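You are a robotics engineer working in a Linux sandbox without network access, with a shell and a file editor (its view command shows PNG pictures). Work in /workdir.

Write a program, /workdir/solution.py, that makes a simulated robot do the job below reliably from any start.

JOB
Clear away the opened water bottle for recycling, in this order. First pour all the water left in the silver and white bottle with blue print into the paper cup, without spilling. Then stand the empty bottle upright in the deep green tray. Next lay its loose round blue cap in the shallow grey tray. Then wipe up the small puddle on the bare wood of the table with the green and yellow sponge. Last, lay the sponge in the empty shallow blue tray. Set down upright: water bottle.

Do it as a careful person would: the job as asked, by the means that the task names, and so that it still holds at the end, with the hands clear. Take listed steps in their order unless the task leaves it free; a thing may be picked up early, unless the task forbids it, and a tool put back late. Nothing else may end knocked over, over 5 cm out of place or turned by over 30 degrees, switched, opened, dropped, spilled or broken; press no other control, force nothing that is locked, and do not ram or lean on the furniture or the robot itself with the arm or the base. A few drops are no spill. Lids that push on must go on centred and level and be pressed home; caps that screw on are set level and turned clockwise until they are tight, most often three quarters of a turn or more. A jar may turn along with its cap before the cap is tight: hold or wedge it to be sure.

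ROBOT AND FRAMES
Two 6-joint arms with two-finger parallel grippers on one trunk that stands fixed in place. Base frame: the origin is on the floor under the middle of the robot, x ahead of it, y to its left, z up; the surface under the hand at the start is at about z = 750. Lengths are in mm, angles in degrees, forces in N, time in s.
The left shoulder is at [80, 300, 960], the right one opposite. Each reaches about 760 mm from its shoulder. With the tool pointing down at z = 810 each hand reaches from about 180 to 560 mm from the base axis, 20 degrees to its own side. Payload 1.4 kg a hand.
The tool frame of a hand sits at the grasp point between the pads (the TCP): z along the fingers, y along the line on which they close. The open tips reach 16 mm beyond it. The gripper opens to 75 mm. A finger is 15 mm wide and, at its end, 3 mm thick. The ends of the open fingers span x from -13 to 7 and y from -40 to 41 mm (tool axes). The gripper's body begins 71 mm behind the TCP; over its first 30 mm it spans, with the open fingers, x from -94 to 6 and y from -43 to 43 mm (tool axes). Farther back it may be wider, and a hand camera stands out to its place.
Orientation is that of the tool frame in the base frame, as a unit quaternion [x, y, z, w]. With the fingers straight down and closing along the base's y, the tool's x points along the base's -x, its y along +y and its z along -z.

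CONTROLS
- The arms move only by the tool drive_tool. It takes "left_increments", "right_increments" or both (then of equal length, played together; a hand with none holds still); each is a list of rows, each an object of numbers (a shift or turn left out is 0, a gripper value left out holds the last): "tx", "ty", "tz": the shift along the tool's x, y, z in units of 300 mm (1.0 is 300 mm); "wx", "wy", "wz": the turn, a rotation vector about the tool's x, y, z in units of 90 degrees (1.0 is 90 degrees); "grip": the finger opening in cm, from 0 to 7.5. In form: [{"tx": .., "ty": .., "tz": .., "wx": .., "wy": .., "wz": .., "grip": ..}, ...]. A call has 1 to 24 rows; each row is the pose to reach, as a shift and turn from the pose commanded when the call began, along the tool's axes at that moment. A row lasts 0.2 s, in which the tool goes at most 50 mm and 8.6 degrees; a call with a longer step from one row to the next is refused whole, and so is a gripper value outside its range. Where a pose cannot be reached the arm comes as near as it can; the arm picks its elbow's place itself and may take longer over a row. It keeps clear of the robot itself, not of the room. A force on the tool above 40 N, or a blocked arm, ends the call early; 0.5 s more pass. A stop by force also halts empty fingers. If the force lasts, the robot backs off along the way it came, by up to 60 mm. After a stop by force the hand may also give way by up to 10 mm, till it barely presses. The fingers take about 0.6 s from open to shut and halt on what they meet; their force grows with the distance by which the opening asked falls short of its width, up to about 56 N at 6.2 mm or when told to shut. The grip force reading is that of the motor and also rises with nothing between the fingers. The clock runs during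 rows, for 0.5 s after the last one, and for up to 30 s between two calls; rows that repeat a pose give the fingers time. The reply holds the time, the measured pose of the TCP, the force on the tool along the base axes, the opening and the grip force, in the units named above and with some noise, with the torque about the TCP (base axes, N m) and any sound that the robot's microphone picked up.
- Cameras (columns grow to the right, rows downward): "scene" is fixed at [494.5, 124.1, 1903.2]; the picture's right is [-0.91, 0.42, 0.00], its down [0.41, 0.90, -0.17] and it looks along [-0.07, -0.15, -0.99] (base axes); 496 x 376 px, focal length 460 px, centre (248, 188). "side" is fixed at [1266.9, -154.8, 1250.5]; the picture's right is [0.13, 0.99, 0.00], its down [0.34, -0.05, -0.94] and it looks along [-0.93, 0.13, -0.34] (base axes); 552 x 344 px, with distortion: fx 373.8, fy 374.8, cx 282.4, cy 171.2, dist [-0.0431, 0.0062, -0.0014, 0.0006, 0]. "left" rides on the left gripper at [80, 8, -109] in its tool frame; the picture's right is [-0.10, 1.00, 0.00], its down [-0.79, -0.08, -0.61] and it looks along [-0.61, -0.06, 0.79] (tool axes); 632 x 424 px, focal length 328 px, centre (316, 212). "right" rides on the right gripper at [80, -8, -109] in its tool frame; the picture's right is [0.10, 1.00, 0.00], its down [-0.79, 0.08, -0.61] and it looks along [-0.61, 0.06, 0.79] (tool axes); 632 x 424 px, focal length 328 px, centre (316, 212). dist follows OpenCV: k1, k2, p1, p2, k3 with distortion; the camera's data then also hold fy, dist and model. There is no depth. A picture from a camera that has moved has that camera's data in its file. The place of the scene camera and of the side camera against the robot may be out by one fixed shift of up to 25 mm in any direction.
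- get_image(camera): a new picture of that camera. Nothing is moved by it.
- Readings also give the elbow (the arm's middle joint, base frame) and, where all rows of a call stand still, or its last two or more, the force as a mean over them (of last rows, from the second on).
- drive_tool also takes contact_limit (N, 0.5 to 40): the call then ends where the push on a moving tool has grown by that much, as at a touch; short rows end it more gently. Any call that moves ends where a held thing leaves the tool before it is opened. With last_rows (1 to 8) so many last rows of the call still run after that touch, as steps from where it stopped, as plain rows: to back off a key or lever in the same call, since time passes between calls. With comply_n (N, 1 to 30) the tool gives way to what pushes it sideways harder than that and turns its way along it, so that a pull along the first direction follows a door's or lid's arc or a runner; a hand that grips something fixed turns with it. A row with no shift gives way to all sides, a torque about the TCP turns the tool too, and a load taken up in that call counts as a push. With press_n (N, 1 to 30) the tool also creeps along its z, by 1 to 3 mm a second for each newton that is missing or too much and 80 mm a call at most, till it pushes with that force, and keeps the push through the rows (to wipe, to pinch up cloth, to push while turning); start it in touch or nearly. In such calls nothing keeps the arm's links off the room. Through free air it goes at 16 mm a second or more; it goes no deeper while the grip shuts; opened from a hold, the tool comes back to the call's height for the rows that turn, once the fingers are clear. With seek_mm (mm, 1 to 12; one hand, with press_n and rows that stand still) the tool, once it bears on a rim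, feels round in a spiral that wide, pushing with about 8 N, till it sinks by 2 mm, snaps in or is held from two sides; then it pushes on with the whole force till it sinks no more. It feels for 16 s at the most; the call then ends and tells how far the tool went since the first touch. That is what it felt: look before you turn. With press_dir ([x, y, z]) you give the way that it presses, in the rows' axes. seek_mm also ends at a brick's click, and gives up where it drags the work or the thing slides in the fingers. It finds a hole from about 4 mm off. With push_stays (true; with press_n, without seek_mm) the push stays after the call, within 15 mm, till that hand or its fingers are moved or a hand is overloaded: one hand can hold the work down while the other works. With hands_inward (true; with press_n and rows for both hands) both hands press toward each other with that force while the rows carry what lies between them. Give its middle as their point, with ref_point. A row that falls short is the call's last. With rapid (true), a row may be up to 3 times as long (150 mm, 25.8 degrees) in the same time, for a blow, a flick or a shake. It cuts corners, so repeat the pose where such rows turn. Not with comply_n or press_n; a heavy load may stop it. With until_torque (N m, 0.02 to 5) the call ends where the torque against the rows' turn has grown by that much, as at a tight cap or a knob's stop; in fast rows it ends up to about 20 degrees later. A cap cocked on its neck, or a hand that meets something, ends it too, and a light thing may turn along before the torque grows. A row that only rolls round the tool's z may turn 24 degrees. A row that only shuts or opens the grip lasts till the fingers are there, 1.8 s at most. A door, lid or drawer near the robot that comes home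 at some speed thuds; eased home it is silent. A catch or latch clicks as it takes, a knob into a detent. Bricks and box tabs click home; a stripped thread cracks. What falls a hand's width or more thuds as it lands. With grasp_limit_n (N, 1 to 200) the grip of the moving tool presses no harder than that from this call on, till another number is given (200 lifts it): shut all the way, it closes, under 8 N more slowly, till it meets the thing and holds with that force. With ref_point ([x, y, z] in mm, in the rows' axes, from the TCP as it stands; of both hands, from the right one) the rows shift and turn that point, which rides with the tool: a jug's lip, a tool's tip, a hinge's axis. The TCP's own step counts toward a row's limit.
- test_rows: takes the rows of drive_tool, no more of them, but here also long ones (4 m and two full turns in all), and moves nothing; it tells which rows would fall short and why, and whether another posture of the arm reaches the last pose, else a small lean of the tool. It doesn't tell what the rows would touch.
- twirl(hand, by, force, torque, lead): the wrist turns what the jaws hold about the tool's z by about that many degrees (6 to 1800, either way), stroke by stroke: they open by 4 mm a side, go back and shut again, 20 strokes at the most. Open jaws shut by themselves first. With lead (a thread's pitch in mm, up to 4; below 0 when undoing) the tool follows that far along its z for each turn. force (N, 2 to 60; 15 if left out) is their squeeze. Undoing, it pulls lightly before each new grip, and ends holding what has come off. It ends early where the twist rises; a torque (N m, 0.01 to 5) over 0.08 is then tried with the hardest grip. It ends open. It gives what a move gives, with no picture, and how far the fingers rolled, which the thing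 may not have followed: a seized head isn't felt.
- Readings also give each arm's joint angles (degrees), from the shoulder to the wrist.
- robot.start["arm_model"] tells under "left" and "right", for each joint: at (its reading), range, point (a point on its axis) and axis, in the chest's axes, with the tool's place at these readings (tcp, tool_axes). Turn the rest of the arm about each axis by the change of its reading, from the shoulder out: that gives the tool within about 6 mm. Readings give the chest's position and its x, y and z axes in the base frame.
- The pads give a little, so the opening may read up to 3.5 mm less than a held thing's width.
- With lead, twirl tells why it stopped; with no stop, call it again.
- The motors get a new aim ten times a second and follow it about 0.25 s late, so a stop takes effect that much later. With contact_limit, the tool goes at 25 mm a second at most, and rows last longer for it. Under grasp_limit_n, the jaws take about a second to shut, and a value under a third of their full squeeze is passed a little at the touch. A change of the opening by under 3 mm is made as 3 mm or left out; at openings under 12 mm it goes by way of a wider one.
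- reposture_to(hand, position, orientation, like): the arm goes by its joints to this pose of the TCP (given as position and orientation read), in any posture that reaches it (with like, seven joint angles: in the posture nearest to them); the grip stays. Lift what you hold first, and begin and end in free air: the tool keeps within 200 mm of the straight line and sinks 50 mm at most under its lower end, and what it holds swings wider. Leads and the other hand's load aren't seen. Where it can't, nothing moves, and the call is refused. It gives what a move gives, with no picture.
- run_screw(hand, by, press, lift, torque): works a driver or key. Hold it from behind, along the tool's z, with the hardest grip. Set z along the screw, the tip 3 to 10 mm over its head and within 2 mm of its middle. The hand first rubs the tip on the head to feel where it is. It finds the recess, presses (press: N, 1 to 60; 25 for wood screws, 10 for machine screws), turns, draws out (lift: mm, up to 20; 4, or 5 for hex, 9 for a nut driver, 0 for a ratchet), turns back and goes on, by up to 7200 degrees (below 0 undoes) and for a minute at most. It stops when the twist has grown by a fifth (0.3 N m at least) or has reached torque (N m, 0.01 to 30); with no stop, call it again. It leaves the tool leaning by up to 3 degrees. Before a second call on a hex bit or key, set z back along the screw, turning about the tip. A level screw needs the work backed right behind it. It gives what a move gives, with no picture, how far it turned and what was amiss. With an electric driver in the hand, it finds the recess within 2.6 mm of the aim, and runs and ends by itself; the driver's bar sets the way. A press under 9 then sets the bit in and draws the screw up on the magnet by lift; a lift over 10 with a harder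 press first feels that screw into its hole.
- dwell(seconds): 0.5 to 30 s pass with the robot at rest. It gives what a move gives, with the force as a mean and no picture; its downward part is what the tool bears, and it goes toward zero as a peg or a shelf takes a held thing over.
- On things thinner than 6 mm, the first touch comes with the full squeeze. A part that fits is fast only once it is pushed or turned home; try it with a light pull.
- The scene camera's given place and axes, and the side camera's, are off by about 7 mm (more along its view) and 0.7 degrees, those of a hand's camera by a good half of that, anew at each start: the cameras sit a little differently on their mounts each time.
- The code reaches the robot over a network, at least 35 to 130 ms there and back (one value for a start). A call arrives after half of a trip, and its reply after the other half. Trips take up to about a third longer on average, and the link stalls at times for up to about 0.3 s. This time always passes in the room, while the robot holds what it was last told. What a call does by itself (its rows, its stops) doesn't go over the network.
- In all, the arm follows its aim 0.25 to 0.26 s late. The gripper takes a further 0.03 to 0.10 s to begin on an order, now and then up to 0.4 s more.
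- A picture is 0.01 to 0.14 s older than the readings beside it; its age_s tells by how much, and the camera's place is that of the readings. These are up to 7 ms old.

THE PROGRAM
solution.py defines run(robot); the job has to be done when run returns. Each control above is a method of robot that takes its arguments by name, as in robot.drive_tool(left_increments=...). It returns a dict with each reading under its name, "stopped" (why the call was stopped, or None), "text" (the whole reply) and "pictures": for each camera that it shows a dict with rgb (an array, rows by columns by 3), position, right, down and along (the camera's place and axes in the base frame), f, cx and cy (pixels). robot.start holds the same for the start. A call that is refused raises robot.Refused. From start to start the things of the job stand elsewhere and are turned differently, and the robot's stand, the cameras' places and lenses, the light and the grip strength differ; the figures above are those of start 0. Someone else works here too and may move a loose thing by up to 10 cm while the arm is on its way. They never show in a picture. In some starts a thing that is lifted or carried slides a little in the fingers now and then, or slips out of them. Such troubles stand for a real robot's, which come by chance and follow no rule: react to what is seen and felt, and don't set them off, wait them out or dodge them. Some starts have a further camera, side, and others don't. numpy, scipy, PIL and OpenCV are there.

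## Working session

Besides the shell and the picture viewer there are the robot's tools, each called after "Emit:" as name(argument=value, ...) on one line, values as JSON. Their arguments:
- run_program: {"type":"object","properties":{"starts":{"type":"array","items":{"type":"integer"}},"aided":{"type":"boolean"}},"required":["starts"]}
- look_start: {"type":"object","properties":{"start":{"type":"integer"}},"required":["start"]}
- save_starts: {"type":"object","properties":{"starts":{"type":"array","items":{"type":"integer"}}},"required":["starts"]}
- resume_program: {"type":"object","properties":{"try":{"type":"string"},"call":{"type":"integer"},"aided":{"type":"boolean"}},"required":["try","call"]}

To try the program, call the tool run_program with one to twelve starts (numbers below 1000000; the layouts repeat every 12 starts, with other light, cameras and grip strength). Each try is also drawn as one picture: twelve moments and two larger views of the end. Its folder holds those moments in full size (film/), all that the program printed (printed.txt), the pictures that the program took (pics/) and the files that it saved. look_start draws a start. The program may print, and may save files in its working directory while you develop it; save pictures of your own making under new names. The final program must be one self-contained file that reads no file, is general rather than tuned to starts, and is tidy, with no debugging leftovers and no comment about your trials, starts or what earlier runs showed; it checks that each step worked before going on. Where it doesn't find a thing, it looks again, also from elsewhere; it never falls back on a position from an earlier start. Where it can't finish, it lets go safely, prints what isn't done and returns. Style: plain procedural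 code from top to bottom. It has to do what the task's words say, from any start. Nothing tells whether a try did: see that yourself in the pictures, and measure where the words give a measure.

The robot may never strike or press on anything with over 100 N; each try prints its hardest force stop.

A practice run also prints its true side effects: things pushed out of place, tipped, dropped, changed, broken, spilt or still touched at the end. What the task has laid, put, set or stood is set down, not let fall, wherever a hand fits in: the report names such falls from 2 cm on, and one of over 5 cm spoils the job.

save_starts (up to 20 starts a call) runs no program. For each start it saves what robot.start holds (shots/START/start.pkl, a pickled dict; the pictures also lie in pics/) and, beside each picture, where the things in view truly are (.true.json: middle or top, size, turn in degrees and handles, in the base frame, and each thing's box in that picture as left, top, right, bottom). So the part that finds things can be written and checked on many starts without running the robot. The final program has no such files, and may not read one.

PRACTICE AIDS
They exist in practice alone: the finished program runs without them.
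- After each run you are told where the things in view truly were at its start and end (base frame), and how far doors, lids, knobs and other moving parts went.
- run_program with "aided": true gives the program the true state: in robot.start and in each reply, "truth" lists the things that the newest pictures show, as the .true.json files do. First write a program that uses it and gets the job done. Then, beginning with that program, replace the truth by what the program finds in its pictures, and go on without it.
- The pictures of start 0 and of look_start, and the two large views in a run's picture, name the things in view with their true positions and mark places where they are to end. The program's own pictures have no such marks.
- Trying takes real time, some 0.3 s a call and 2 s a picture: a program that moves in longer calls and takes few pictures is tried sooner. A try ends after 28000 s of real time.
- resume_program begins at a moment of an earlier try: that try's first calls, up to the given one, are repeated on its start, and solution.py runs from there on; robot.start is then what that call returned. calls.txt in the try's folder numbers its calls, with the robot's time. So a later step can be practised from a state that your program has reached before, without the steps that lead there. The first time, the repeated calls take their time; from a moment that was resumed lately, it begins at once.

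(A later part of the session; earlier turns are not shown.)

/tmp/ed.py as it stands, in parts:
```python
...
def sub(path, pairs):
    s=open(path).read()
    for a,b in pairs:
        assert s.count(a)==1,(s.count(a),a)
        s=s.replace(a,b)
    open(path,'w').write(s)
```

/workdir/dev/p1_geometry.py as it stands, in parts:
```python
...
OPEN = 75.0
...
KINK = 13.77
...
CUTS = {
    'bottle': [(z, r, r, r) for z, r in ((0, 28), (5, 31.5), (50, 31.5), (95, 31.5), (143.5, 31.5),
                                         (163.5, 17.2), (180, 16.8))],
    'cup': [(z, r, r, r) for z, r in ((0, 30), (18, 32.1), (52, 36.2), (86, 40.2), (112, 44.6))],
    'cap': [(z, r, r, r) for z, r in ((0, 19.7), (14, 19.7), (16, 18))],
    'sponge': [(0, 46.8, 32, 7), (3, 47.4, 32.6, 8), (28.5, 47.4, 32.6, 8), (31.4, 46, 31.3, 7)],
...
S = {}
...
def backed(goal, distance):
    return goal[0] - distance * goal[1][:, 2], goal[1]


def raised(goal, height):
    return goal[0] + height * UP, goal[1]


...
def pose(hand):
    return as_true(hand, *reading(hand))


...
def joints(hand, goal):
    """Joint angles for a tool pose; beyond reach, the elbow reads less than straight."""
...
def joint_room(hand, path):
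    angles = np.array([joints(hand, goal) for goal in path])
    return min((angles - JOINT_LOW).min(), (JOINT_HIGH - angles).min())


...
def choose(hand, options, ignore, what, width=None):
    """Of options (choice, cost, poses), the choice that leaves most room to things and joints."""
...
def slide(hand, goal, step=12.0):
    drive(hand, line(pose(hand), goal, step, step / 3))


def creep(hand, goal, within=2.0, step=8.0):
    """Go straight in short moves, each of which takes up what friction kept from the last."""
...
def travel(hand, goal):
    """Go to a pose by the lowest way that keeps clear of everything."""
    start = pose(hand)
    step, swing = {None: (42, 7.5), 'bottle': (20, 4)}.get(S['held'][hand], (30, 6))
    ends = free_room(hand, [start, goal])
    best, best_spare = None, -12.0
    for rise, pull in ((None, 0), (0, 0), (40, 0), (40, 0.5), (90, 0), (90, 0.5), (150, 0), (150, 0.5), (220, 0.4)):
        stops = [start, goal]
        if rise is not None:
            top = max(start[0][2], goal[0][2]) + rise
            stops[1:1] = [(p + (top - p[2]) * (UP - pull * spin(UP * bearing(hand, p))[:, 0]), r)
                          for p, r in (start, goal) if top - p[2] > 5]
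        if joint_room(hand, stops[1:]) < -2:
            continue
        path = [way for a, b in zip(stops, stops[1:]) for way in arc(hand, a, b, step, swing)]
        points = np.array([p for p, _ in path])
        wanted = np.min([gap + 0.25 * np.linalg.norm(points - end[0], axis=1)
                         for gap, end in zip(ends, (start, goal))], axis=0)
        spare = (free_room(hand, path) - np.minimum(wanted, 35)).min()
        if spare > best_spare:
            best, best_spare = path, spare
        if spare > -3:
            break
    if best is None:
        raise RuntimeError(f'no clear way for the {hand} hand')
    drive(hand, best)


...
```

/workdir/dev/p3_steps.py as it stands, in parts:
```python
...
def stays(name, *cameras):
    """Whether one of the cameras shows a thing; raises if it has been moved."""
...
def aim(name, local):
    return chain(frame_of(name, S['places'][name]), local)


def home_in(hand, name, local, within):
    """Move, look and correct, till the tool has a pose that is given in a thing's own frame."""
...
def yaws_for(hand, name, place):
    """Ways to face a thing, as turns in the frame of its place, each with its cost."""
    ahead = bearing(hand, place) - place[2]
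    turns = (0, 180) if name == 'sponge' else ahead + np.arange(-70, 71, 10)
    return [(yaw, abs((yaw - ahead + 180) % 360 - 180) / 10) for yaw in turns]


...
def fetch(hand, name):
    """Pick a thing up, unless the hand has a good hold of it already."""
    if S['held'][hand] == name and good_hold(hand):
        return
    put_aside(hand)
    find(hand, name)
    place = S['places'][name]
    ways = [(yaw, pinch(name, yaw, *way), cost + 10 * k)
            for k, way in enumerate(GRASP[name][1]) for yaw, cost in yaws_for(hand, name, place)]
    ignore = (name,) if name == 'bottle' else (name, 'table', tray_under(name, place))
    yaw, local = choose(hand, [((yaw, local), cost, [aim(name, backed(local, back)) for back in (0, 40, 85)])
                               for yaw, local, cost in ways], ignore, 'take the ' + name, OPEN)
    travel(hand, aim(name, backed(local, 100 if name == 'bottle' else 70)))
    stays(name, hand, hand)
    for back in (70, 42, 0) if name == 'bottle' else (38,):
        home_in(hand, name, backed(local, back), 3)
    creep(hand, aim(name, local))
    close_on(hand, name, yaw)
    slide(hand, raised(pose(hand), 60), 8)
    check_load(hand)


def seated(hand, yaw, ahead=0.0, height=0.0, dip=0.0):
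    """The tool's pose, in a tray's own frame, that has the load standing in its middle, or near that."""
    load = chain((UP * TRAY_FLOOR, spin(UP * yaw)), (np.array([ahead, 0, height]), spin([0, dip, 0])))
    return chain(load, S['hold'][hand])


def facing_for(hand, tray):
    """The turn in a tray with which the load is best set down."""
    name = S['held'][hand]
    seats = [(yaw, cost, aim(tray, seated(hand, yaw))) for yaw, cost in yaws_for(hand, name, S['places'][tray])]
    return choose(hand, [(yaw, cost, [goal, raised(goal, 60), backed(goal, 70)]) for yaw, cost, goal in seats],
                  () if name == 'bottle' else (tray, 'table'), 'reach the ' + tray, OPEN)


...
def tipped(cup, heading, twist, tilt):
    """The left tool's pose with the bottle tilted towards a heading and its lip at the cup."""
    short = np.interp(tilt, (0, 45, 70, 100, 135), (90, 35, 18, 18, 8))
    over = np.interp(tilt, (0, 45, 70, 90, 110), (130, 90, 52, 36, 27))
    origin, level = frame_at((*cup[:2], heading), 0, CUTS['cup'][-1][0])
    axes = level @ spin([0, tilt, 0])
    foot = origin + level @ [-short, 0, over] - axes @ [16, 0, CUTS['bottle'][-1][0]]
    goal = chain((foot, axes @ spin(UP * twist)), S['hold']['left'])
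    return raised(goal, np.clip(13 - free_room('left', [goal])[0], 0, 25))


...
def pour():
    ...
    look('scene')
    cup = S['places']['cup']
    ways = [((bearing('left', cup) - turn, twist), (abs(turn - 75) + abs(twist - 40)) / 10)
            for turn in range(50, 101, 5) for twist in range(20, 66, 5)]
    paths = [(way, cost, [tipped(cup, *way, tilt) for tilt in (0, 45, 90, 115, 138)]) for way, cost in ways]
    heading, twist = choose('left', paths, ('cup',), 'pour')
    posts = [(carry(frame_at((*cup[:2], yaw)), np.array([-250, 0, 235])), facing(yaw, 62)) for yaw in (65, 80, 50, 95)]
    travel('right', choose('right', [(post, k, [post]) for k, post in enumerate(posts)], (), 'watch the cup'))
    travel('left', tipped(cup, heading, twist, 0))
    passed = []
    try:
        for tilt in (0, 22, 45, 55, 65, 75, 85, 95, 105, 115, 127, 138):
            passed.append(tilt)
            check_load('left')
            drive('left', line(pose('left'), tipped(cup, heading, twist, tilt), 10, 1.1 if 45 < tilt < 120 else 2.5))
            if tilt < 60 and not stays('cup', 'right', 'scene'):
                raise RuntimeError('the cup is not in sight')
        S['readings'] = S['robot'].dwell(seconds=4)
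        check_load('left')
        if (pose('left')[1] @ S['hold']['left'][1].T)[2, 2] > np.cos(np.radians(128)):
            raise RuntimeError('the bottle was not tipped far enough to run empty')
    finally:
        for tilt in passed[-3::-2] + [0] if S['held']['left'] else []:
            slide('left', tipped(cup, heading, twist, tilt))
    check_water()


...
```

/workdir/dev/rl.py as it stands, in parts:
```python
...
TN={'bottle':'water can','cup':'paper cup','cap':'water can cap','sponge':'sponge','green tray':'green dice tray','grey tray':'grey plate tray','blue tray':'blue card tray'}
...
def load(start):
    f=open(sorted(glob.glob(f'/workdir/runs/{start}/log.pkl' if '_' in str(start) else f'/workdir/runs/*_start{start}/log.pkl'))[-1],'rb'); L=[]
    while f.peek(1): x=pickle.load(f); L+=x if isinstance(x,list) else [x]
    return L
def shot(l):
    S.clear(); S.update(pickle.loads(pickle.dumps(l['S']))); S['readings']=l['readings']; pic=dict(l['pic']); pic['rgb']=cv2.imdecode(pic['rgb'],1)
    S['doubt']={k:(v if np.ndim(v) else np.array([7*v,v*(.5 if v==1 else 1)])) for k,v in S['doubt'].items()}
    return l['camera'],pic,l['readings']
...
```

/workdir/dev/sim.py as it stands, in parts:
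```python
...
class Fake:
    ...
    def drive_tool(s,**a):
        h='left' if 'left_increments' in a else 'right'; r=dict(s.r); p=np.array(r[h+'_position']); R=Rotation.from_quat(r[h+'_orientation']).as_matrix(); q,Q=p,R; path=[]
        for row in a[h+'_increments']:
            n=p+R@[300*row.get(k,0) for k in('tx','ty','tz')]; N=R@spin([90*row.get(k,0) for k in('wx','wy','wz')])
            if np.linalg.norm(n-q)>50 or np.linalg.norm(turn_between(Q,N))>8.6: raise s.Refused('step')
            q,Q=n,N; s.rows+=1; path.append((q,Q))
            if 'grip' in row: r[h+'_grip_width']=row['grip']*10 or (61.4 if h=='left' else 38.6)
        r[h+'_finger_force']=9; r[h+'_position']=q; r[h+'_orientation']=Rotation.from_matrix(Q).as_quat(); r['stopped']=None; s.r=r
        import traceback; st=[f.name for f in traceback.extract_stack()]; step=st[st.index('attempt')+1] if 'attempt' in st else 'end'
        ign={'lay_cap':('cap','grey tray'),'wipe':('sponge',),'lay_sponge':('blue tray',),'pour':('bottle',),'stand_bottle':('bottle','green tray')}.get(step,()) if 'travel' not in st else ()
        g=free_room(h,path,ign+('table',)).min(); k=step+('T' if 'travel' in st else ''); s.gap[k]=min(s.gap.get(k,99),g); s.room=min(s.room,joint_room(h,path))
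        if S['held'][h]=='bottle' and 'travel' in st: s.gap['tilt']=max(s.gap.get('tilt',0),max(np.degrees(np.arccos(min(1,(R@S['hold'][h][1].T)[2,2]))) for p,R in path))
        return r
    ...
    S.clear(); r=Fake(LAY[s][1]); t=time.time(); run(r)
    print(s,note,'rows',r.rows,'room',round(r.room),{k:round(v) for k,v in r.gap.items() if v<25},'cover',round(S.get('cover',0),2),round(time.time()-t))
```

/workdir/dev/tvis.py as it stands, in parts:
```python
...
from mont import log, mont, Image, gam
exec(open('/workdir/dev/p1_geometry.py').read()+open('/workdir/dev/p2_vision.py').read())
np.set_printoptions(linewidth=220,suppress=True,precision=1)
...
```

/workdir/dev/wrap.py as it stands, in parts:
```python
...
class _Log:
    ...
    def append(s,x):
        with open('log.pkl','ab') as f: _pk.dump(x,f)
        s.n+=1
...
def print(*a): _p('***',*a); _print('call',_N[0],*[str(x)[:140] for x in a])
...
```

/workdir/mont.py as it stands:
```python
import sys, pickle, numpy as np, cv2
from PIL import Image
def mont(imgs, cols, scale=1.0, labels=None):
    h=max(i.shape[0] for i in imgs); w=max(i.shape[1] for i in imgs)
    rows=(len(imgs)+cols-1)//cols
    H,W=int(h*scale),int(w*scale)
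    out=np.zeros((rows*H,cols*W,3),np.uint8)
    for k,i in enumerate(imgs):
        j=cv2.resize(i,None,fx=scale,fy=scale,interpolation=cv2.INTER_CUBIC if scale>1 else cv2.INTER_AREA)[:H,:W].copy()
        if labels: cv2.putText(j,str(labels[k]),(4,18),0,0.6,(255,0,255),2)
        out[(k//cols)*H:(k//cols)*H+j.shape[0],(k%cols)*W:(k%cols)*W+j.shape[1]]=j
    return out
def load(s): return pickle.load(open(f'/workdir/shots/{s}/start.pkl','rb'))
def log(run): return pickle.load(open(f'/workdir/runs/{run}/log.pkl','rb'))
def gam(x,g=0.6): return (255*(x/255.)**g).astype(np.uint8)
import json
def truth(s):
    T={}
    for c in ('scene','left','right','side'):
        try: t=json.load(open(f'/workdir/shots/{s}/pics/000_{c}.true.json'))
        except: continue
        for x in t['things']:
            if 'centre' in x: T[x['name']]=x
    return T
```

View /workdir/pics/t.png

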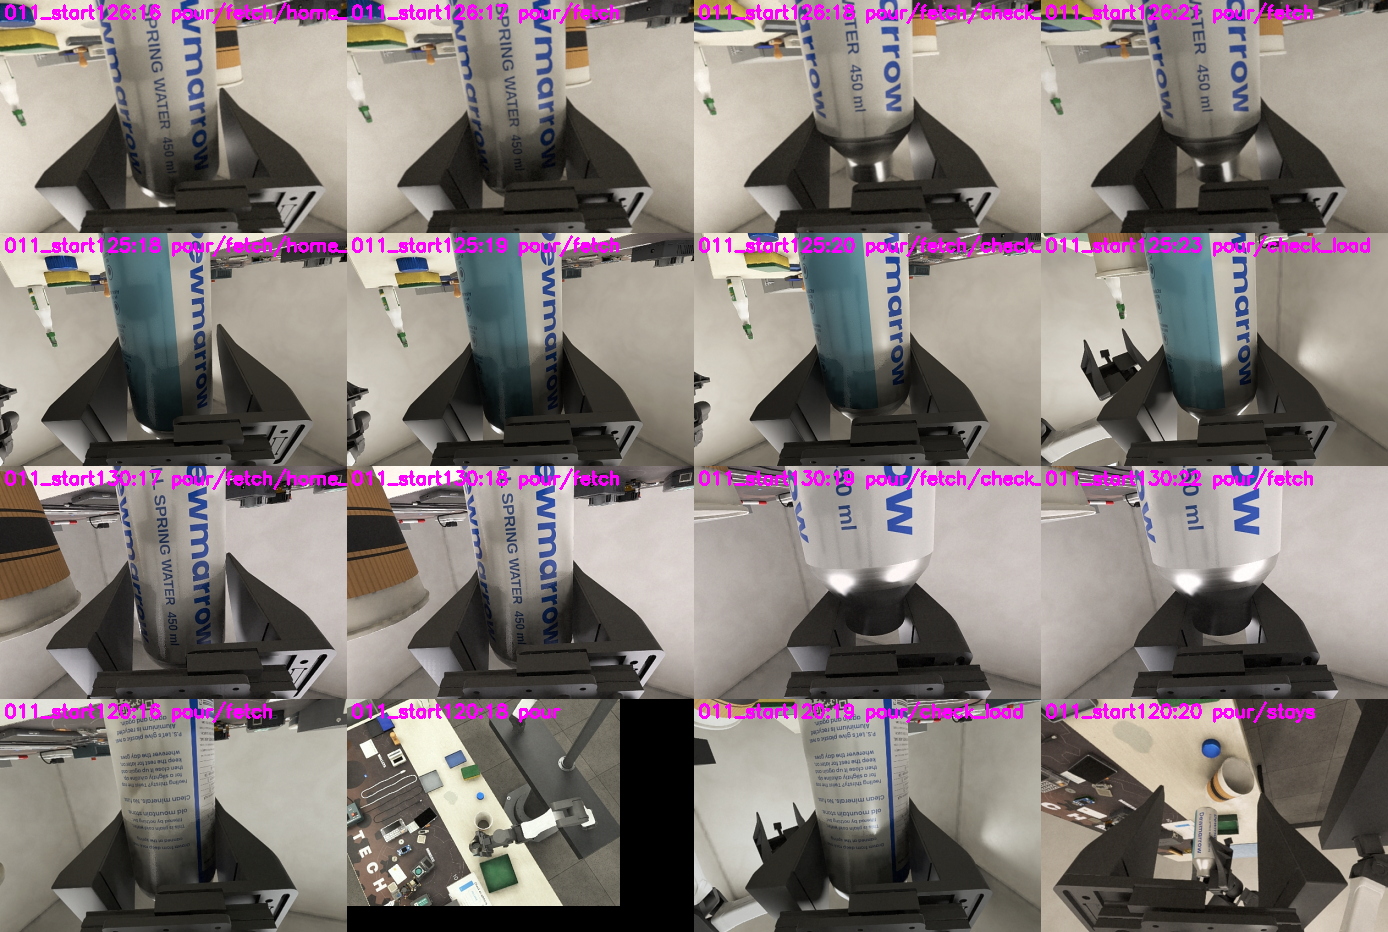

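```bash
cd /workdir && cat > dev/tmoved.py <<'E'
from rl import *
import os
for d in sorted(glob.glob('/workdir/runs/0*')):
    b=os.path.basename(d)
    if b<'007': continue
    try: L=load(b)
    except Exception as e: print(b,'noload'); continue
    first={}; out=[]; done=set()
    for i,l in enumerate(L):
        for n in CUTS:
            if n in l['S']['held'].values(): done.add(n)
            if TN[n] in l['truth'] and n not in done:
                c=np.array(l['truth'][TN[n]]['centre'])
                if n in first and np.linalg.norm(c-first[n])>12: out.append((n,(c-first[n]).round(),i,l['who'])); done.add(n)
                first.setdefault(n,c)
    if out: print(b,out)
E
./py dev/tmoved.py; cat > dev/treach.py <<'E'
from rl import *
for a in sys.argv[1:]:
    L=load(a)
    for i,l in enumerate(L):
        if l['who'] in('lay_sponge/stays',):
            shot(l); tray='blue tray'
            for yaw,cost in yaws_for('right','sponge',S['places'][tray]):
                g=aim(tray,seated('right',yaw))
                if cost<9: print(a,i,S['places'][tray],yaw,S['hold']['right'][0],[round(joint_room('right',[p]),1) for p in (g,raised(g,24),raised(g,60),backed(g,70))],joints('right',g),joints('right',raised(g,60)))
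E
./py dev/treach.py 011_start12{1,2,3,4,5,6,7,8,9} 011_start130 009_start101 009_start108 009_start107; ls runs/011_start127 runs/011_start127/film
```

```text
009_start100 noload
009_start109 noload
011_start120 [('cup', array([-64., -51., -19.]), 19, 'pour/check_load')]
011_start121 73 [ 464.4 -256.5   54. ] 0 [-6.4 -0.6 30.1] [np.float64(58.1), np.float64(58.1), np.float64(58.1), np.float64(56.5)] [ -3.3  32.9 112.7  15.3  60.1 -52.5] [ -3.3  25.2 108.4  27.3  60.1 -52.5]
011_start122 73 [ 382.  -310.8   91.7] 180 [-3.4 -0.1 29.8] [np.float64(22.2), np.float64(22.2), np.float64(22.2), np.float64(14.3)] [  5.4  26.4 121.5  34.3 122.9  95.8] [  5.4  18.2 116.7  47.4 122.9  95.8]
011_start123 75 [ 432.6 -363.3   10. ] 0 [-7.1  0.7 28.9] [np.float64(39.0), np.float64(40.4), np.float64(43.6), np.float64(35.7)] [-13.8  20.  136.   -7.5  75.1 -22.1] [-13.8   9.4 131.4   7.7  75.1 -22.1]
011_start124 99 [ 429.7 -298.1  106.7] 180 [-5.9  0.5 29.7] [np.float64(44.1), np.float64(44.1), np.float64(44.1), np.float64(36.8)] [  6.2  30.8 114.4  22.7 122.2  73.9] [  6.2  23.2 109.8  35.  122.2  73.9]
011_start125 82 [ 547.  -413.6   89.2] 180 [-6.6 -0.1 30.5] [np.float64(18.2), np.float64(15.5), np.float64(8.1), np.float64(5.4)] [ -4.5  69.1  44.   66.3 123.7  80.1] [ -4.5  67.3  33.9  78.2 123.7  80.1]
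011_start126 93 [ 408.1 -376.8   35.8] 0 [-5.4 -1.1 30. ] [np.float64(53.0), np.float64(54.3), np.float64(57.3), np.float64(51.5)] [-13.4  28.2 122.    6.1  68.7 -42.1] [-13.4  19.5 117.7  19.1  68.7 -42.1]
011_start126 101 [ 407.1 -455.1   35.6] 0 [-5.7 -0.8 31.5] [np.float64(58.6), np.float64(58.6), np.float64(58.6), np.float64(55.9)] [-26.9  33.5 111.9  16.9  60.6 -55.7] [-26.9  25.9 107.6  28.8  60.6 -55.7]
011_start127 77 [ 517.4 -375.     2. ] 0 [-5.7  0.5 30.7] [np.float64(56.3), np.float64(57.4), np.float64(60.1), np.float64(50.0)] [-12.9  31.3 118.7  -6.4  79.7 -13.5] [-12.9  22.7 114.9   6.1  79.7 -13.5]
011_start128 91 [ 453.5 -389.    89.2] 180 [-6.5 -0.1 29.4] [np.float64(25.7), np.float64(25.7), np.float64(25.7), np.float64(18.7)] [  1.   40.   99.4  42.7 125.   92.3] [  1.   33.4  95.   53.7 125.   92.3]
011_start129 76 [ 394.9 -444.8  104. ] 180 [-7.  -0.3 29.4] [np.float64(52.0), np.float64(53.4), np.float64(54.2), np.float64(49.5)] [ -9.8  27.4 123.   15.2 123.8  60.8] [ -9.8  18.6 118.6  28.3 123.8  60.8]
011_start130 82 [ 438.8 -284.8   67.5] 0 [-4.9 -1.4 32.1] [np.float64(51.1), np.float64(51.1), np.float64(51.1), np.float64(43.8)] [ -4.6  28.5 118.4  15.6  57.6 -66.9] [ -4.6  20.5 113.7  28.3  57.6 -66.9]
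009_start108 102 [ 400.8 -362.7   -1.8] 0 [-4.7 -0.8 30.9] [np.float64(38.3), np.float64(39.6), np.float64(42.6), np.float64(33.5)] [-10.4  21.4 136.7 -12.9  84.7  -7.3] [-10.4  10.3 132.4   2.4  84.7  -7.3]
009_start107 101 [ 403.9 -322.8   11.4] 0 [-5.5  0.2 29. ] [np.float64(30.6), np.float64(32.2), np.float64(35.6), np.float64(27.8)] [ -9.7  15.1 144.4 -11.5  76.6 -19.9] [ -9.7   3.  139.4   5.7  76.6 -19.9]
runs/011_start127:
calls.txt
dev.txt
film
film.png
log.pkl
pics
printed.txt
solution.py

runs/011_start127/film:
00_0s.png
01_21s.png
02_51s.png
03_77s.png
04_114s.png
05_144s.png
06_181s.png
07_233s.png
08_301s.png
09_319s.png
10_347s.png
11_348s.png
```

```bash
cd /workdir && cat > dev/treach.py <<'E'
from rl import *
def mm(g):
    b=np.radians(joints('right',g)[2]-KINK); 
    c=np.cos(b) if b>0 else 1-b
    return round(516.2-np.sqrt(264**2+252.2**2+2*264*252.2*c))
for a in sys.argv[1:]:
    L=load(a)
    for i,l in enumerate(L):
        if l['who'].startswith('lay_sponge') and l['S']['held']['right']:
            shot(l); tray='blue tray'
            for yaw,cost in yaws_for('right','sponge',S['places'][tray]):
                g=aim(tray,seated('right',yaw))
                if cost<9: print(a,i,l['who'][10:],S['places'][tray],S['shift']['right'],S['tilt']['right'],[mm(p) for p in (g,raised(g,24),backed(g,45),raised(g,60),backed(g,70))],round(joint_room('right',[backed(g,70)])))
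E
./py dev/treach.py 011_start125 010_start101 007_start29 2>&1 | cut -c1-200
```

```text
011_start125 75 /fetch [ 544.9 -408.5   87.9] [-23.5 -17.6   9. ] [ 0.  -4.3 -3.3] [20, 17, 12, 11, 6] 4
011_start125 76 /find [ 544.9 -408.5   87.9] [-23.5 -17.6   9. ] [ 0.  -4.3 -3.3] [17, 14, 8, 7, 2] -3
011_start125 77 /find [ 544.9 -408.5   87.9] [-23.5 -17.6   9. ] [ 0.  -4.3 -3.3] [17, 14, 8, 7, 2] -3
011_start125 78 /fetch [ 547.2 -413.    89.3] [-26.3 -12.    6.7] [ 0.3 -4.2 -3.3] [15, 12, 7, 5, 1] -5
011_start125 79 /find [ 547.2 -413.    89.3] [-26.3 -12.    6.7] [ 0.3 -4.2 -3.3] [22, 18, 16, 12, 10] 10
011_start125 80 /find [ 547.2 -413.    89.3] [-26.3 -12.    6.7] [ 0.3 -4.2 -3.3] [22, 18, 16, 12, 10] 10
011_start125 81 /check_load [ 547.  -413.6   89.2] [-26.1 -11.1   6.2] [ 0.3 -4.3 -3.3] [22, 19, 16, 12, 11] 10
011_start125 82 /stays [ 547.  -413.6   89.2] [-26.1 -11.1   6.2] [ 0.3 -4.3 -3.3] [18, 15, 11, 8, 6] 5
011_start125 83 /home_in/stays [ 543.8 -412.6   89.7] [-21.7 -12.5   2.7] [ 0.3 -4.5 -3.3] [26, 22, 19, 15, 13] 10
011_start125 84 /check_load [ 543.5 -412.6   89.8] [-21.3 -12.4   2.5] [ 0.2 -4.5 -3.3] [27, 23, 20, 16, 14] 10
010_start101 64 /fetch [ 571.3 -396.1   88.5] [ 9.4 -0.5  3.9] [ 0.8 -3.7 -2.7] [30, 27, 23, 20, 17] 11
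010_start101 65 /find [ 571.3 -396.1   88.5] [ 9.4 -0.5  3.9] [ 0.8 -3.7 -2.7] [34, 30, 27, 23, 22] 14
010_start101 66 /find [ 571.3 -396.1   88.5] [ 9.4 -0.5  3.9] [ 0.8 -3.7 -2.7] [34, 30, 27, 23, 22] 14
010_start101 67 /check_load [ 575.  -397.2   89.3] [4.6 1.  6. ] [ 0.7 -3.7 -2.8] [27, 24, 21, 17, 16] 13
010_start101 68 /stays [ 575.  -397.2   89.3] [4.6 1.  6. ] [ 0.7 -3.7 -2.8] [29, 26, 23, 19, 18] 14
010_start101 69 /home_in/stays [ 572.  -397.4   90.4] [8.7 1.2 3.7] [ 0.7 -3.9 -2.8] [38, 34, 32, 27, 27] 18
010_start101 70 /check_load [ 571.8 -397.9   90.6] [8.9 2.  3.7] [ 0.6 -3.9 -2.8] [38, 35, 33, 27, 28] 18
010_start101 71 /creep+x [ 571.8 -397.9   90.6] [8.9 2.  3.7] [ 0.6 -3.9 -2.8] [39, 36, 34, 29, 29] 18
010_start101 72 /creep+x [ 571.8 -397.9   90.6] [8.9 2.  3.7] [ 0.6 -3.9 -2.8] [39, 36, 34, 29, 29] 18
010_start101 73 /creep+x [ 571.8 -397.9   90.6] [8.9 2.  3.7] [ 0.6 -3.9 -2.8] [39, 36, 34, 29, 29] 18
010_start101 74 /creep+x [ 571.8 -397.9   90.6] [8.9 2.  3.7] [ 0.6 -3.9 -2.8] [39, 36, 34, 29, 29] 18
010_start101 75 /creep+x [ 571.8 -397.9   90.6] [8.9 2.  3.7] [ 0.6 -3.9 -2.8] [39, 36, 34, 29, 29] 18
010_start101 76 /creep+x [ 571.8 -397.9   90.6] [8.9 2.  3.7] [ 0.6 -3.9 -2.8] [39, 36, 34, 29, 29] 18
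010_start101 77 /creep+x [ 571.8 -397.9   90.6] [8.9 2.  3.7] [ 0.6 -3.9 -2.8] [39, 36, 34, 29, 29] 18
010_start101 78 /creep+x [ 571.8 -397.9   90.6] [8.9 2.  3.7] [ 0.6 -3.9 -2.8] [39, 36, 34, 29, 29] 18
010_start101 79 /creep+x [ 571.8 -397.9   90.6] [8.9 2.  3.7] [ 0.6 -3.9 -2.8] [39, 36, 34, 29, 29] 18
010_start101 80 /creep+x [ 571.8 -397.9   90.6] [8.9 2.  3.7] [ 0.6 -3.9 -2.8] [39, 36, 34, 29, 29] 18
010_start101 81 /creep+x [ 571.8 -397.9   90.6] [8.9 2.  3.7] [ 0.6 -3.9 -2.8] [39, 36, 34, 29, 29] 18
010_start101 82 /creep+x [ 571.8 -397.9   90.6] [8.9 2.  3.7] [ 0.6 -3.9 -2.8] [39, 36, 34, 29, 29] 18
010_start101 83 /creep+x [ 571.8 -397.9   90.6] [8.9 2.  3.7] [ 0.6 -3.9 -2.8] [39, 36, 34, 29, 29] 18
010_start101 84 /creep+x [ 571.8 -397.9   90.6] [8.9 2.  3.7] [ 0.6 -3.9 -2.8] [39, 36, 34, 29, 29] 18
010_start101 85 /creep+x [ 571.8 -397.9   90.6] [8.9 2.  3.7] [ 0.6 -3.9 -2.8] [39, 36, 34, 29, 29] 18
010_start101 86 /creep+x [ 571.8 -397.9   90.6] [8.9 2.  3.7] [ 0.6 -3.9 -2.8] [39, 36, 34, 29, 29] 18
010_start101 87 /creep+x [ 571.8 -397.9   90.6] [8.9 2.  3.7] [ 0.6 -3.9 -2.8] [39, 36, 34, 29, 29] 18
```

View /workdir/runs/011_start127/film.png

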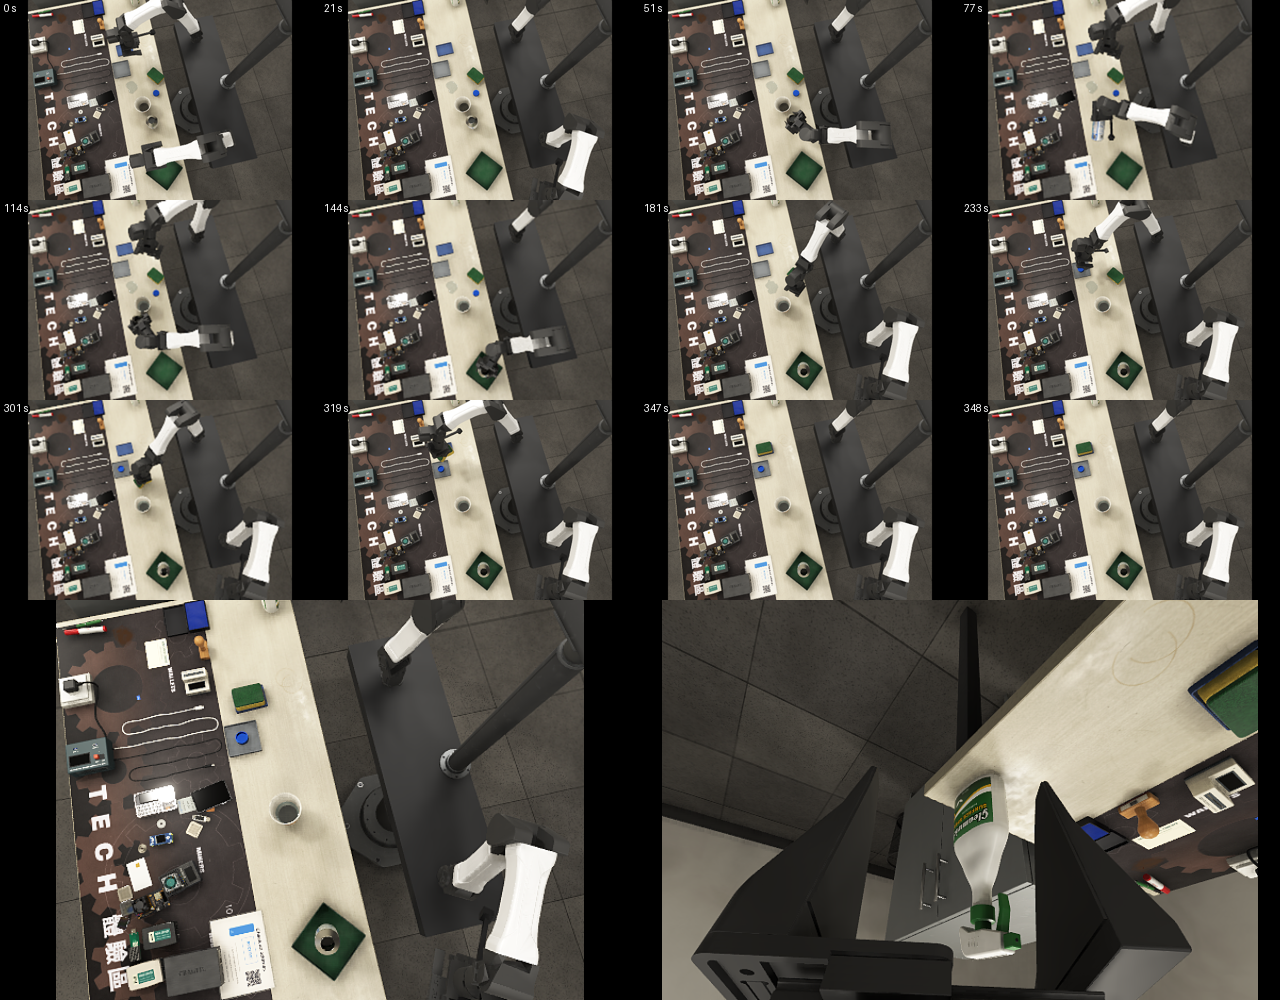

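```bash
cd /workdir && for d in runs/009* runs/01*; do echo -n "$(basename $d) "; grep "tint" $d/dev.txt | awk '{printf "%.3f ", $2}'; echo; done | column -c 160; cat dev/tcup2.py; cat dev/ed.py
```

```text
from rl import *
import os
ims=[];lab=[]
for d in sys.argv[1:]:
    L=load(os.path.basename(d))
    idx=[i for i,l in enumerate(L) if l['camera']=='scene']
    first=[i for i in idx if L[i]['who']=='pour'][0]; after=[i for i in idx if L[i]['who'].startswith('stand_bottle')][0]
    for i in (idx[1],first,after,idx[-1]):
        s=shot(L[i]); v=make_view(s); c=project(v,frame_at(S['places']['cup'],0,112)[0][None])[0].astype(int)
        im=cv2.resize(np.pad(s[1]['rgb'],((40,40),(40,40),(0,0)))[c[1]+14:c[1]+66,c[0]+14:c[0]+66],None,fx=3,fy=3,interpolation=cv2.INTER_CUBIC)
        ims.append(im); lab.append(f"{d[-2:]}:{i}")
save(ims,8,1,lab)
import re
def sub(path, pairs):
    s=open(path).read()
    for a,b in pairs:
        assert s.count(a)==1,(s.count(a),a)
        s=s.replace(a,b)
    open(path,'w').write(s)bash: column: command not found
```

```bash
cd /workdir && for d in runs/009* runs/01*; do echo -n "$(basename $d | cut -c2-3,10-) "; grep "tint" $d/dev.txt | awk '{printf "%.3f ", $2}'; echo -n " | "; done; echo; cat dev/tcup3.py
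```

```text
09100  | 09101 -0.091  | 09102 -0.207 0.033  | 09103 -0.102 0.000 0.028  | 09104 -0.132  | 09105 -0.110 0.036  | 09106 -0.104 0.035  | 09107 -0.136 0.000 -0.019  | 09108 -0.094 0.000 0.033  | 09109  | 09110 0.000 0.042  | 09111 -0.083 0.000 0.035  | 10100 -0.081 0.000 0.048  | 10101 -0.090 0.000 0.046  | 10103 -0.101 0.000 0.026  | 10104 -0.132 0.000 -0.003  | 10109 -0.099 0.036  | 10111 -0.090 0.000 0.035  | 11120 -0.136  | 11121 -0.141 0.039  | 11122 -0.174 -0.005  | 11123 -0.149 0.020  | 11124 -0.190 -0.013  | 11125 -0.121 0.000 -0.002  | 11126 -0.134 0.022  | 11127 -0.094 0.000 0.035  | 11128 -0.144 0.000 0.002  | 11129 -0.181 0.009  | 11130 -0.084 0.000 0.041  | 
from rl import *
import os
def blue(view):
    frame=frame_at(S['places']['cup']); top=CUTS['cup'][-1][0]
    mouth=carry(frame,np.vstack([shell([(top,r,r,r)]) for r in range(8,40,5)]))
    rim=carry(frame,shell([(top,42,42,42)]))
    if in_sight(view,mouth).mean()<.95: return None
    px,pr=sample(view['image'],project(view,mouth)),sample(view['image'],project(view,rim))
    px=px/np.median(pr,axis=0)
    sight=mouth-view['at']; low=mouth+sight*((top-15)/-sight[:,2:])
    deep=np.linalg.norm(low[:,:2]-frame[0][:2],axis=1)<29
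    if deep.sum()<5: return (deep.sum(),0,0)
    m=px[deep].mean(axis=0)
    return deep.sum(),round(float(m.mean()),2),round(float((m[2]-m[0])/m.mean()),2)
for d in sys.argv[1:]:
    L=load(os.path.basename(d))
    idx=[i for i,l in enumerate(L) if l['camera']=='scene' and 'cup' in l['S']['places']]
    a=[i for i in idx if L[i]['who'].startswith('pour')][:2]; b=[i for i in idx if not L[i]['who'].startswith(('pour','prep'))]
    f=lambda ii:[' '.join(map(str,r)) for r in [blue(make_view(shot(L[i]))) for i in ii] if r]
    print(d[5:],f(a),f(b[:1]+b[-2:]))grep: runs/009_start100/dev.txt: No such file or directory
grep: runs/009_start109/dev.txt: No such file or directory
```

```bash
cd /workdir && cat > dev/e30.py <<'E'
from ed import sub
sub('/workdir/dev/p1_geometry.py',[
("        if joint_room(hand, stops[1:]) < -2:\n","        if stops[1:-1] and joint_room(hand, stops[1:-1]) < -2:\n"),
])
sub('/workdir/dev/p3_steps.py',[
("""    for back in (70, 42, 0) if name == 'bottle' else (38,):
        home_in(hand, name, backed(local, back), 3)
    creep(hand, aim(name, local))
""","""    for back in (70, 42) if name == 'bottle' else (38,):
        home_in(hand, name, backed(local, back), 3)
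    if name == 'bottle':
        creep(hand, aim(name, local), 3)
        stays(name, hand)
    creep(hand, aim(name, local))
"""),
("""    return choose(hand, [(yaw, cost, [goal, raised(goal, 60), backed(goal, 70)]) for yaw, cost, goal in seats],
                  () if name == 'bottle' else (tray, 'table'), 'reach the ' + tray, OPEN)
""","""    options = [(yaw, cost + cramped, [goal, raised(goal, way), backed(goal, way + 10)])
               for yaw, cost, goal in seats for way, cramped in ((60, 0), (15, 40))]
    return choose(hand, options, () if name == 'bottle' else (tray, 'table'), 'get at the ' + tray, OPEN)
"""),
("(130, 90, 52, 36, 27))","(195, 90, 52, 36, 27))"),
("""    travel('left', tipped(cup, heading, twist, 0))
""","""    stays('cup', 'right', 'scene')
    upright = tipped(cup, heading, twist, 0)
    slide('left', raised(pose('left'), upright[0][2] - pose('left')[0][2]))
    travel('left', upright)
"""),
])
E
./py dev/e30.py && ./py dev/sim.py 0
```

```text
All done.
0  rows 758 room 1 {'pour': 16, 'tilt': 5, 'wipe': 25, 'lay_sponge': -11} cover 1.0 3
All done.
1  rows 784 room 4 {'pour': 16, 'tilt': 4, 'lay_cap': 24, 'lay_sponge': -11} cover 1.0 3
All done.
2  rows 794 room 4 {'pour': 16, 'tilt': 8, 'wipeT': 16, 'wipe': 10, 'lay_sponge': -11} cover 1.0 3
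All done.
3  rows 801 room 4 {'pour': 13, 'tilt': 2, 'lay_cap': 20, 'wipe': 19, 'lay_sponge': -11} cover 1.0 4
All done.
4  rows 788 room 2 {'pour': 16, 'tilt': 6, 'wipe': 25, 'lay_sponge': -11} cover 1.0 4
All done.
5  rows 787 room 3 {'pour': 16, 'tilt': 4, 'wipeT': 22, 'wipe': 18, 'lay_sponge': -11} cover 1.0 3
All done.
6  rows 794 room 4 {'pour': 16, 'tilt': 4, 'lay_sponge': -11} cover 1.0 3
All done.
7  rows 755 room 4 {'pour': 16, 'tilt': 6, 'lay_cap': 22, 'wipe': 20, 'lay_sponge': -11} cover 1.0 3
All done.
8  rows 786 room 2 {'pour': 16, 'tilt': 4, 'wipe': 12, 'lay_sponge': -11} cover 1.0 3
All done.
9  rows 765 room 4 {'pour': 16, 'tilt': 6, 'wipe': 12, 'lay_sponge': -11} cover 1.0 3
All done.
10  rows 766 room 4 {'pour': 16, 'tilt': 5, 'wipe': 20, 'lay_sponge': -11} cover 1.0 3
All done.
11  rows 751 room 4 {'pour': 16, 'tilt': 5, 'lay_sponge': -11} cover 1.0 3
```

```bash
cd /workdir && sed -i "s/s.room=min(s.room,joint_room(h,path))/jr=joint_room(h,path); s.where=getattr(s,'where',{}); w='\/'.join(x for x in st[st.index('attempt')+1:-2]); s.where.update({w:min(round(jr),s.where.get(w,99))} if jr<8 else {}); s.room=min(s.room,jr)/; s/'room',round(r.room),/'room',r.where,/" dev/sim.py && ./py dev/sim.py 0 | grep -v "All done" | cut -c1-260
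```

```text
0  rows 758 room {'prepare/slide/drive': 1, 'prepare/travel/drive': 2, 'prepare/park/travel/drive': 6} {'pour': 16, 'tilt': 5, 'wipe': 25, 'lay_sponge': -11} cover 1.0 3
1  rows 784 room {'prepare/slide/drive': 4, 'prepare/travel/drive': 4, 'prepare/park/travel/drive': 6, 'stand_bottle/release/slide/drive': 8, 'stand_bottle/release/grip': 8} {'pour': 16, 'tilt': 4, 'lay_cap': 24, 'lay_sponge': -11} cover 1.0 3
2  rows 794 room {'prepare/slide/drive': 4, 'prepare/travel/drive': 4, 'prepare/park/travel/drive': 6} {'pour': 16, 'tilt': 8, 'wipeT': 16, 'wipe': 10, 'lay_sponge': -11} cover 1.0 5
3  rows 801 room {'prepare/slide/drive': 4, 'prepare/travel/drive': 4, 'prepare/park/travel/drive': 6, 'lay_cap/park/travel/drive': 6} {'pour': 13, 'tilt': 2, 'lay_cap': 20, 'wipe': 19, 'lay_sponge': -11} cover 1.0 4
4  rows 788 room {'prepare/slide/drive': 2, 'prepare/travel/drive': 3, 'prepare/park/travel/drive': 6, 'lay_cap/park/travel/drive': 6} {'pour': 16, 'tilt': 6, 'wipe': 25, 'lay_sponge': -11} cover 1.0 3
5  rows 787 room {'prepare/slide/drive': 3, 'prepare/travel/drive': 4, 'prepare/park/travel/drive': 6} {'pour': 16, 'tilt': 4, 'wipeT': 22, 'wipe': 18, 'lay_sponge': -11} cover 1.0 3
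6  rows 794 room {'prepare/slide/drive': 4, 'prepare/travel/drive': 4, 'prepare/park/travel/drive': 6, 'stand_bottle/release/slide/drive': 8, 'stand_bottle/release/grip': 8, 'lay_cap/park/travel/drive': 6} {'pour': 16, 'tilt': 4, 'lay_sponge': -11} cover 1.0 3
7  rows 755 room {'prepare/slide/drive': 4, 'prepare/travel/drive': 4, 'prepare/park/travel/drive': 6} {'pour': 16, 'tilt': 6, 'lay_cap': 22, 'wipe': 20, 'lay_sponge': -11} cover 1.0 3
8  rows 786 room {'prepare/slide/drive': 2, 'prepare/travel/drive': 3, 'prepare/park/travel/drive': 6} {'pour': 16, 'tilt': 4, 'wipe': 12, 'lay_sponge': -11} cover 1.0 3
9  rows 765 room {'prepare/slide/drive': 4, 'prepare/travel/drive': 4, 'prepare/park/travel/drive': 6, 'lay_cap/park/travel/drive': 6} {'pour': 16, 'tilt': 6, 'wipe': 12, 'lay_sponge': -11} cover 1.0 3
10  rows 766 room {'prepare/slide/drive': 4, 'prepare/travel/drive': 4, 'prepare/park/travel/drive': 6} {'pour': 16, 'tilt': 5, 'wipe': 20, 'lay_sponge': -11} cover 1.0 3
11  rows 751 room {'prepare/slide/drive': 4, 'prepare/travel/drive': 4, 'prepare/park/travel/drive': 6} {'pour': 16, 'tilt': 5, 'lay_sponge': -11} cover 1.0 3
```

```bash
cd /workdir && awk 'length>116 {print FILENAME":"FNR": "length": "$0}' dev/p?_*.py; python3 -m pyflakes solution.py 2>&1 | head -3; ./py -m pyflakes --version 2>&1 | head -1
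```

```text
dev/p2_vision.py:76: 118:     view['down'], view['across'] = gy, gx = np.gradient(image - 0.7 * cv2.GaussianBlur(image, (0, 0), 3), axis=(0, 1))
dev/p2_vision.py:96: 120:         outward = np.vstack([(sample(slope, project(view, points.reshape(-1, 3) - some[:, None])) * normals).sum(axis=2)
dev/p2_vision.py:120: 124:         layer = np.dstack([grain_of(gx, gy, 0.001), likeness(flat, 'label' if name == 'bottle' and height < 150 else name)])
dev/p2_vision.py:221: 117:     return rows[:, :3], rows[:, 3:5], (project(view, points) * rows[:, 3:5]).sum(axis=1) + offsets[pick], trust, span
dev/p2_vision.py:260: 117:     x, spread = np.r_[rise, np.zeros(7)], [play, tilt, tilt, 20, 20, 20 if symmetry(name) else 0.001, on_rim, on_rim]
dev/p2_vision.py:324: 122:         starts = [start for start in candidates(view, name, area) if overlooks(view, name, start) and vacant(name, start)]
dev/p2_vision.py:335: 125:     names.sort(key=lambda n: distance_to(view, n, known[n]) + 2000 * ('tray' in n) if n in known else 5000 * (n == 'bottle'))
dev/p2_vision.py:348: 117:             rest = {**rest, 'clear': without(seen_by, carry(frame_of(name, place), shell(CUTS[name])), 0.5)['clear']}
dev/p2_vision.py:358: 119:                             + [[5, 5, 20] if name in known and camera != 'scene' else [999, 999, 20] for name in fits])
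dev/p2_vision.py:426: 124:         slips = np.vstack([best, random.choice(best, 1500) + random.normal(0, scatter, (1500, 6)) * np.repeat([1, 1.5], 3)])
dev/p3_steps.py:201: 120:     frames = [(taken, 0)] + [(frame_at((*spot, bearing(hand, spot))), 40 + apart(spot, taken[0]) / 20) for spot in spots
dev/p3_steps.py:274: 119:     posts = [(carry(frame_at((*cup[:2], yaw)), np.array([-250, 0, 235])), facing(yaw, 62)) for yaw in (65, 80, 50, 95)]
dev/p3_steps.py:285: 117:             drive('left', line(pose('left'), tipped(cup, heading, twist, tilt), 10, 1.1 if 45 < tilt < 120 else 2.5))
dev/p3_steps.py:327: 118:             path = [chain(frame, chain((np.array([step, lane, 0]), np.eye(3)), S['hold']['right'])) for step in steps]
dev/p3_steps.py:331: 118:             run = max(np.split(np.arange(len(steps)), np.flatnonzero(np.diff(free)) + 1), key=lambda k: free[k].sum())
dev/p3_steps.py:464: 119:               'places': {}, 'puddle': None, 'dry': None, 'wood': {}, 'mount': {}, 'hold': {}, 'marks': {}, 'taken': {},
python3.13: No module named pyflakes
python3.13: No module named pyflakes
```

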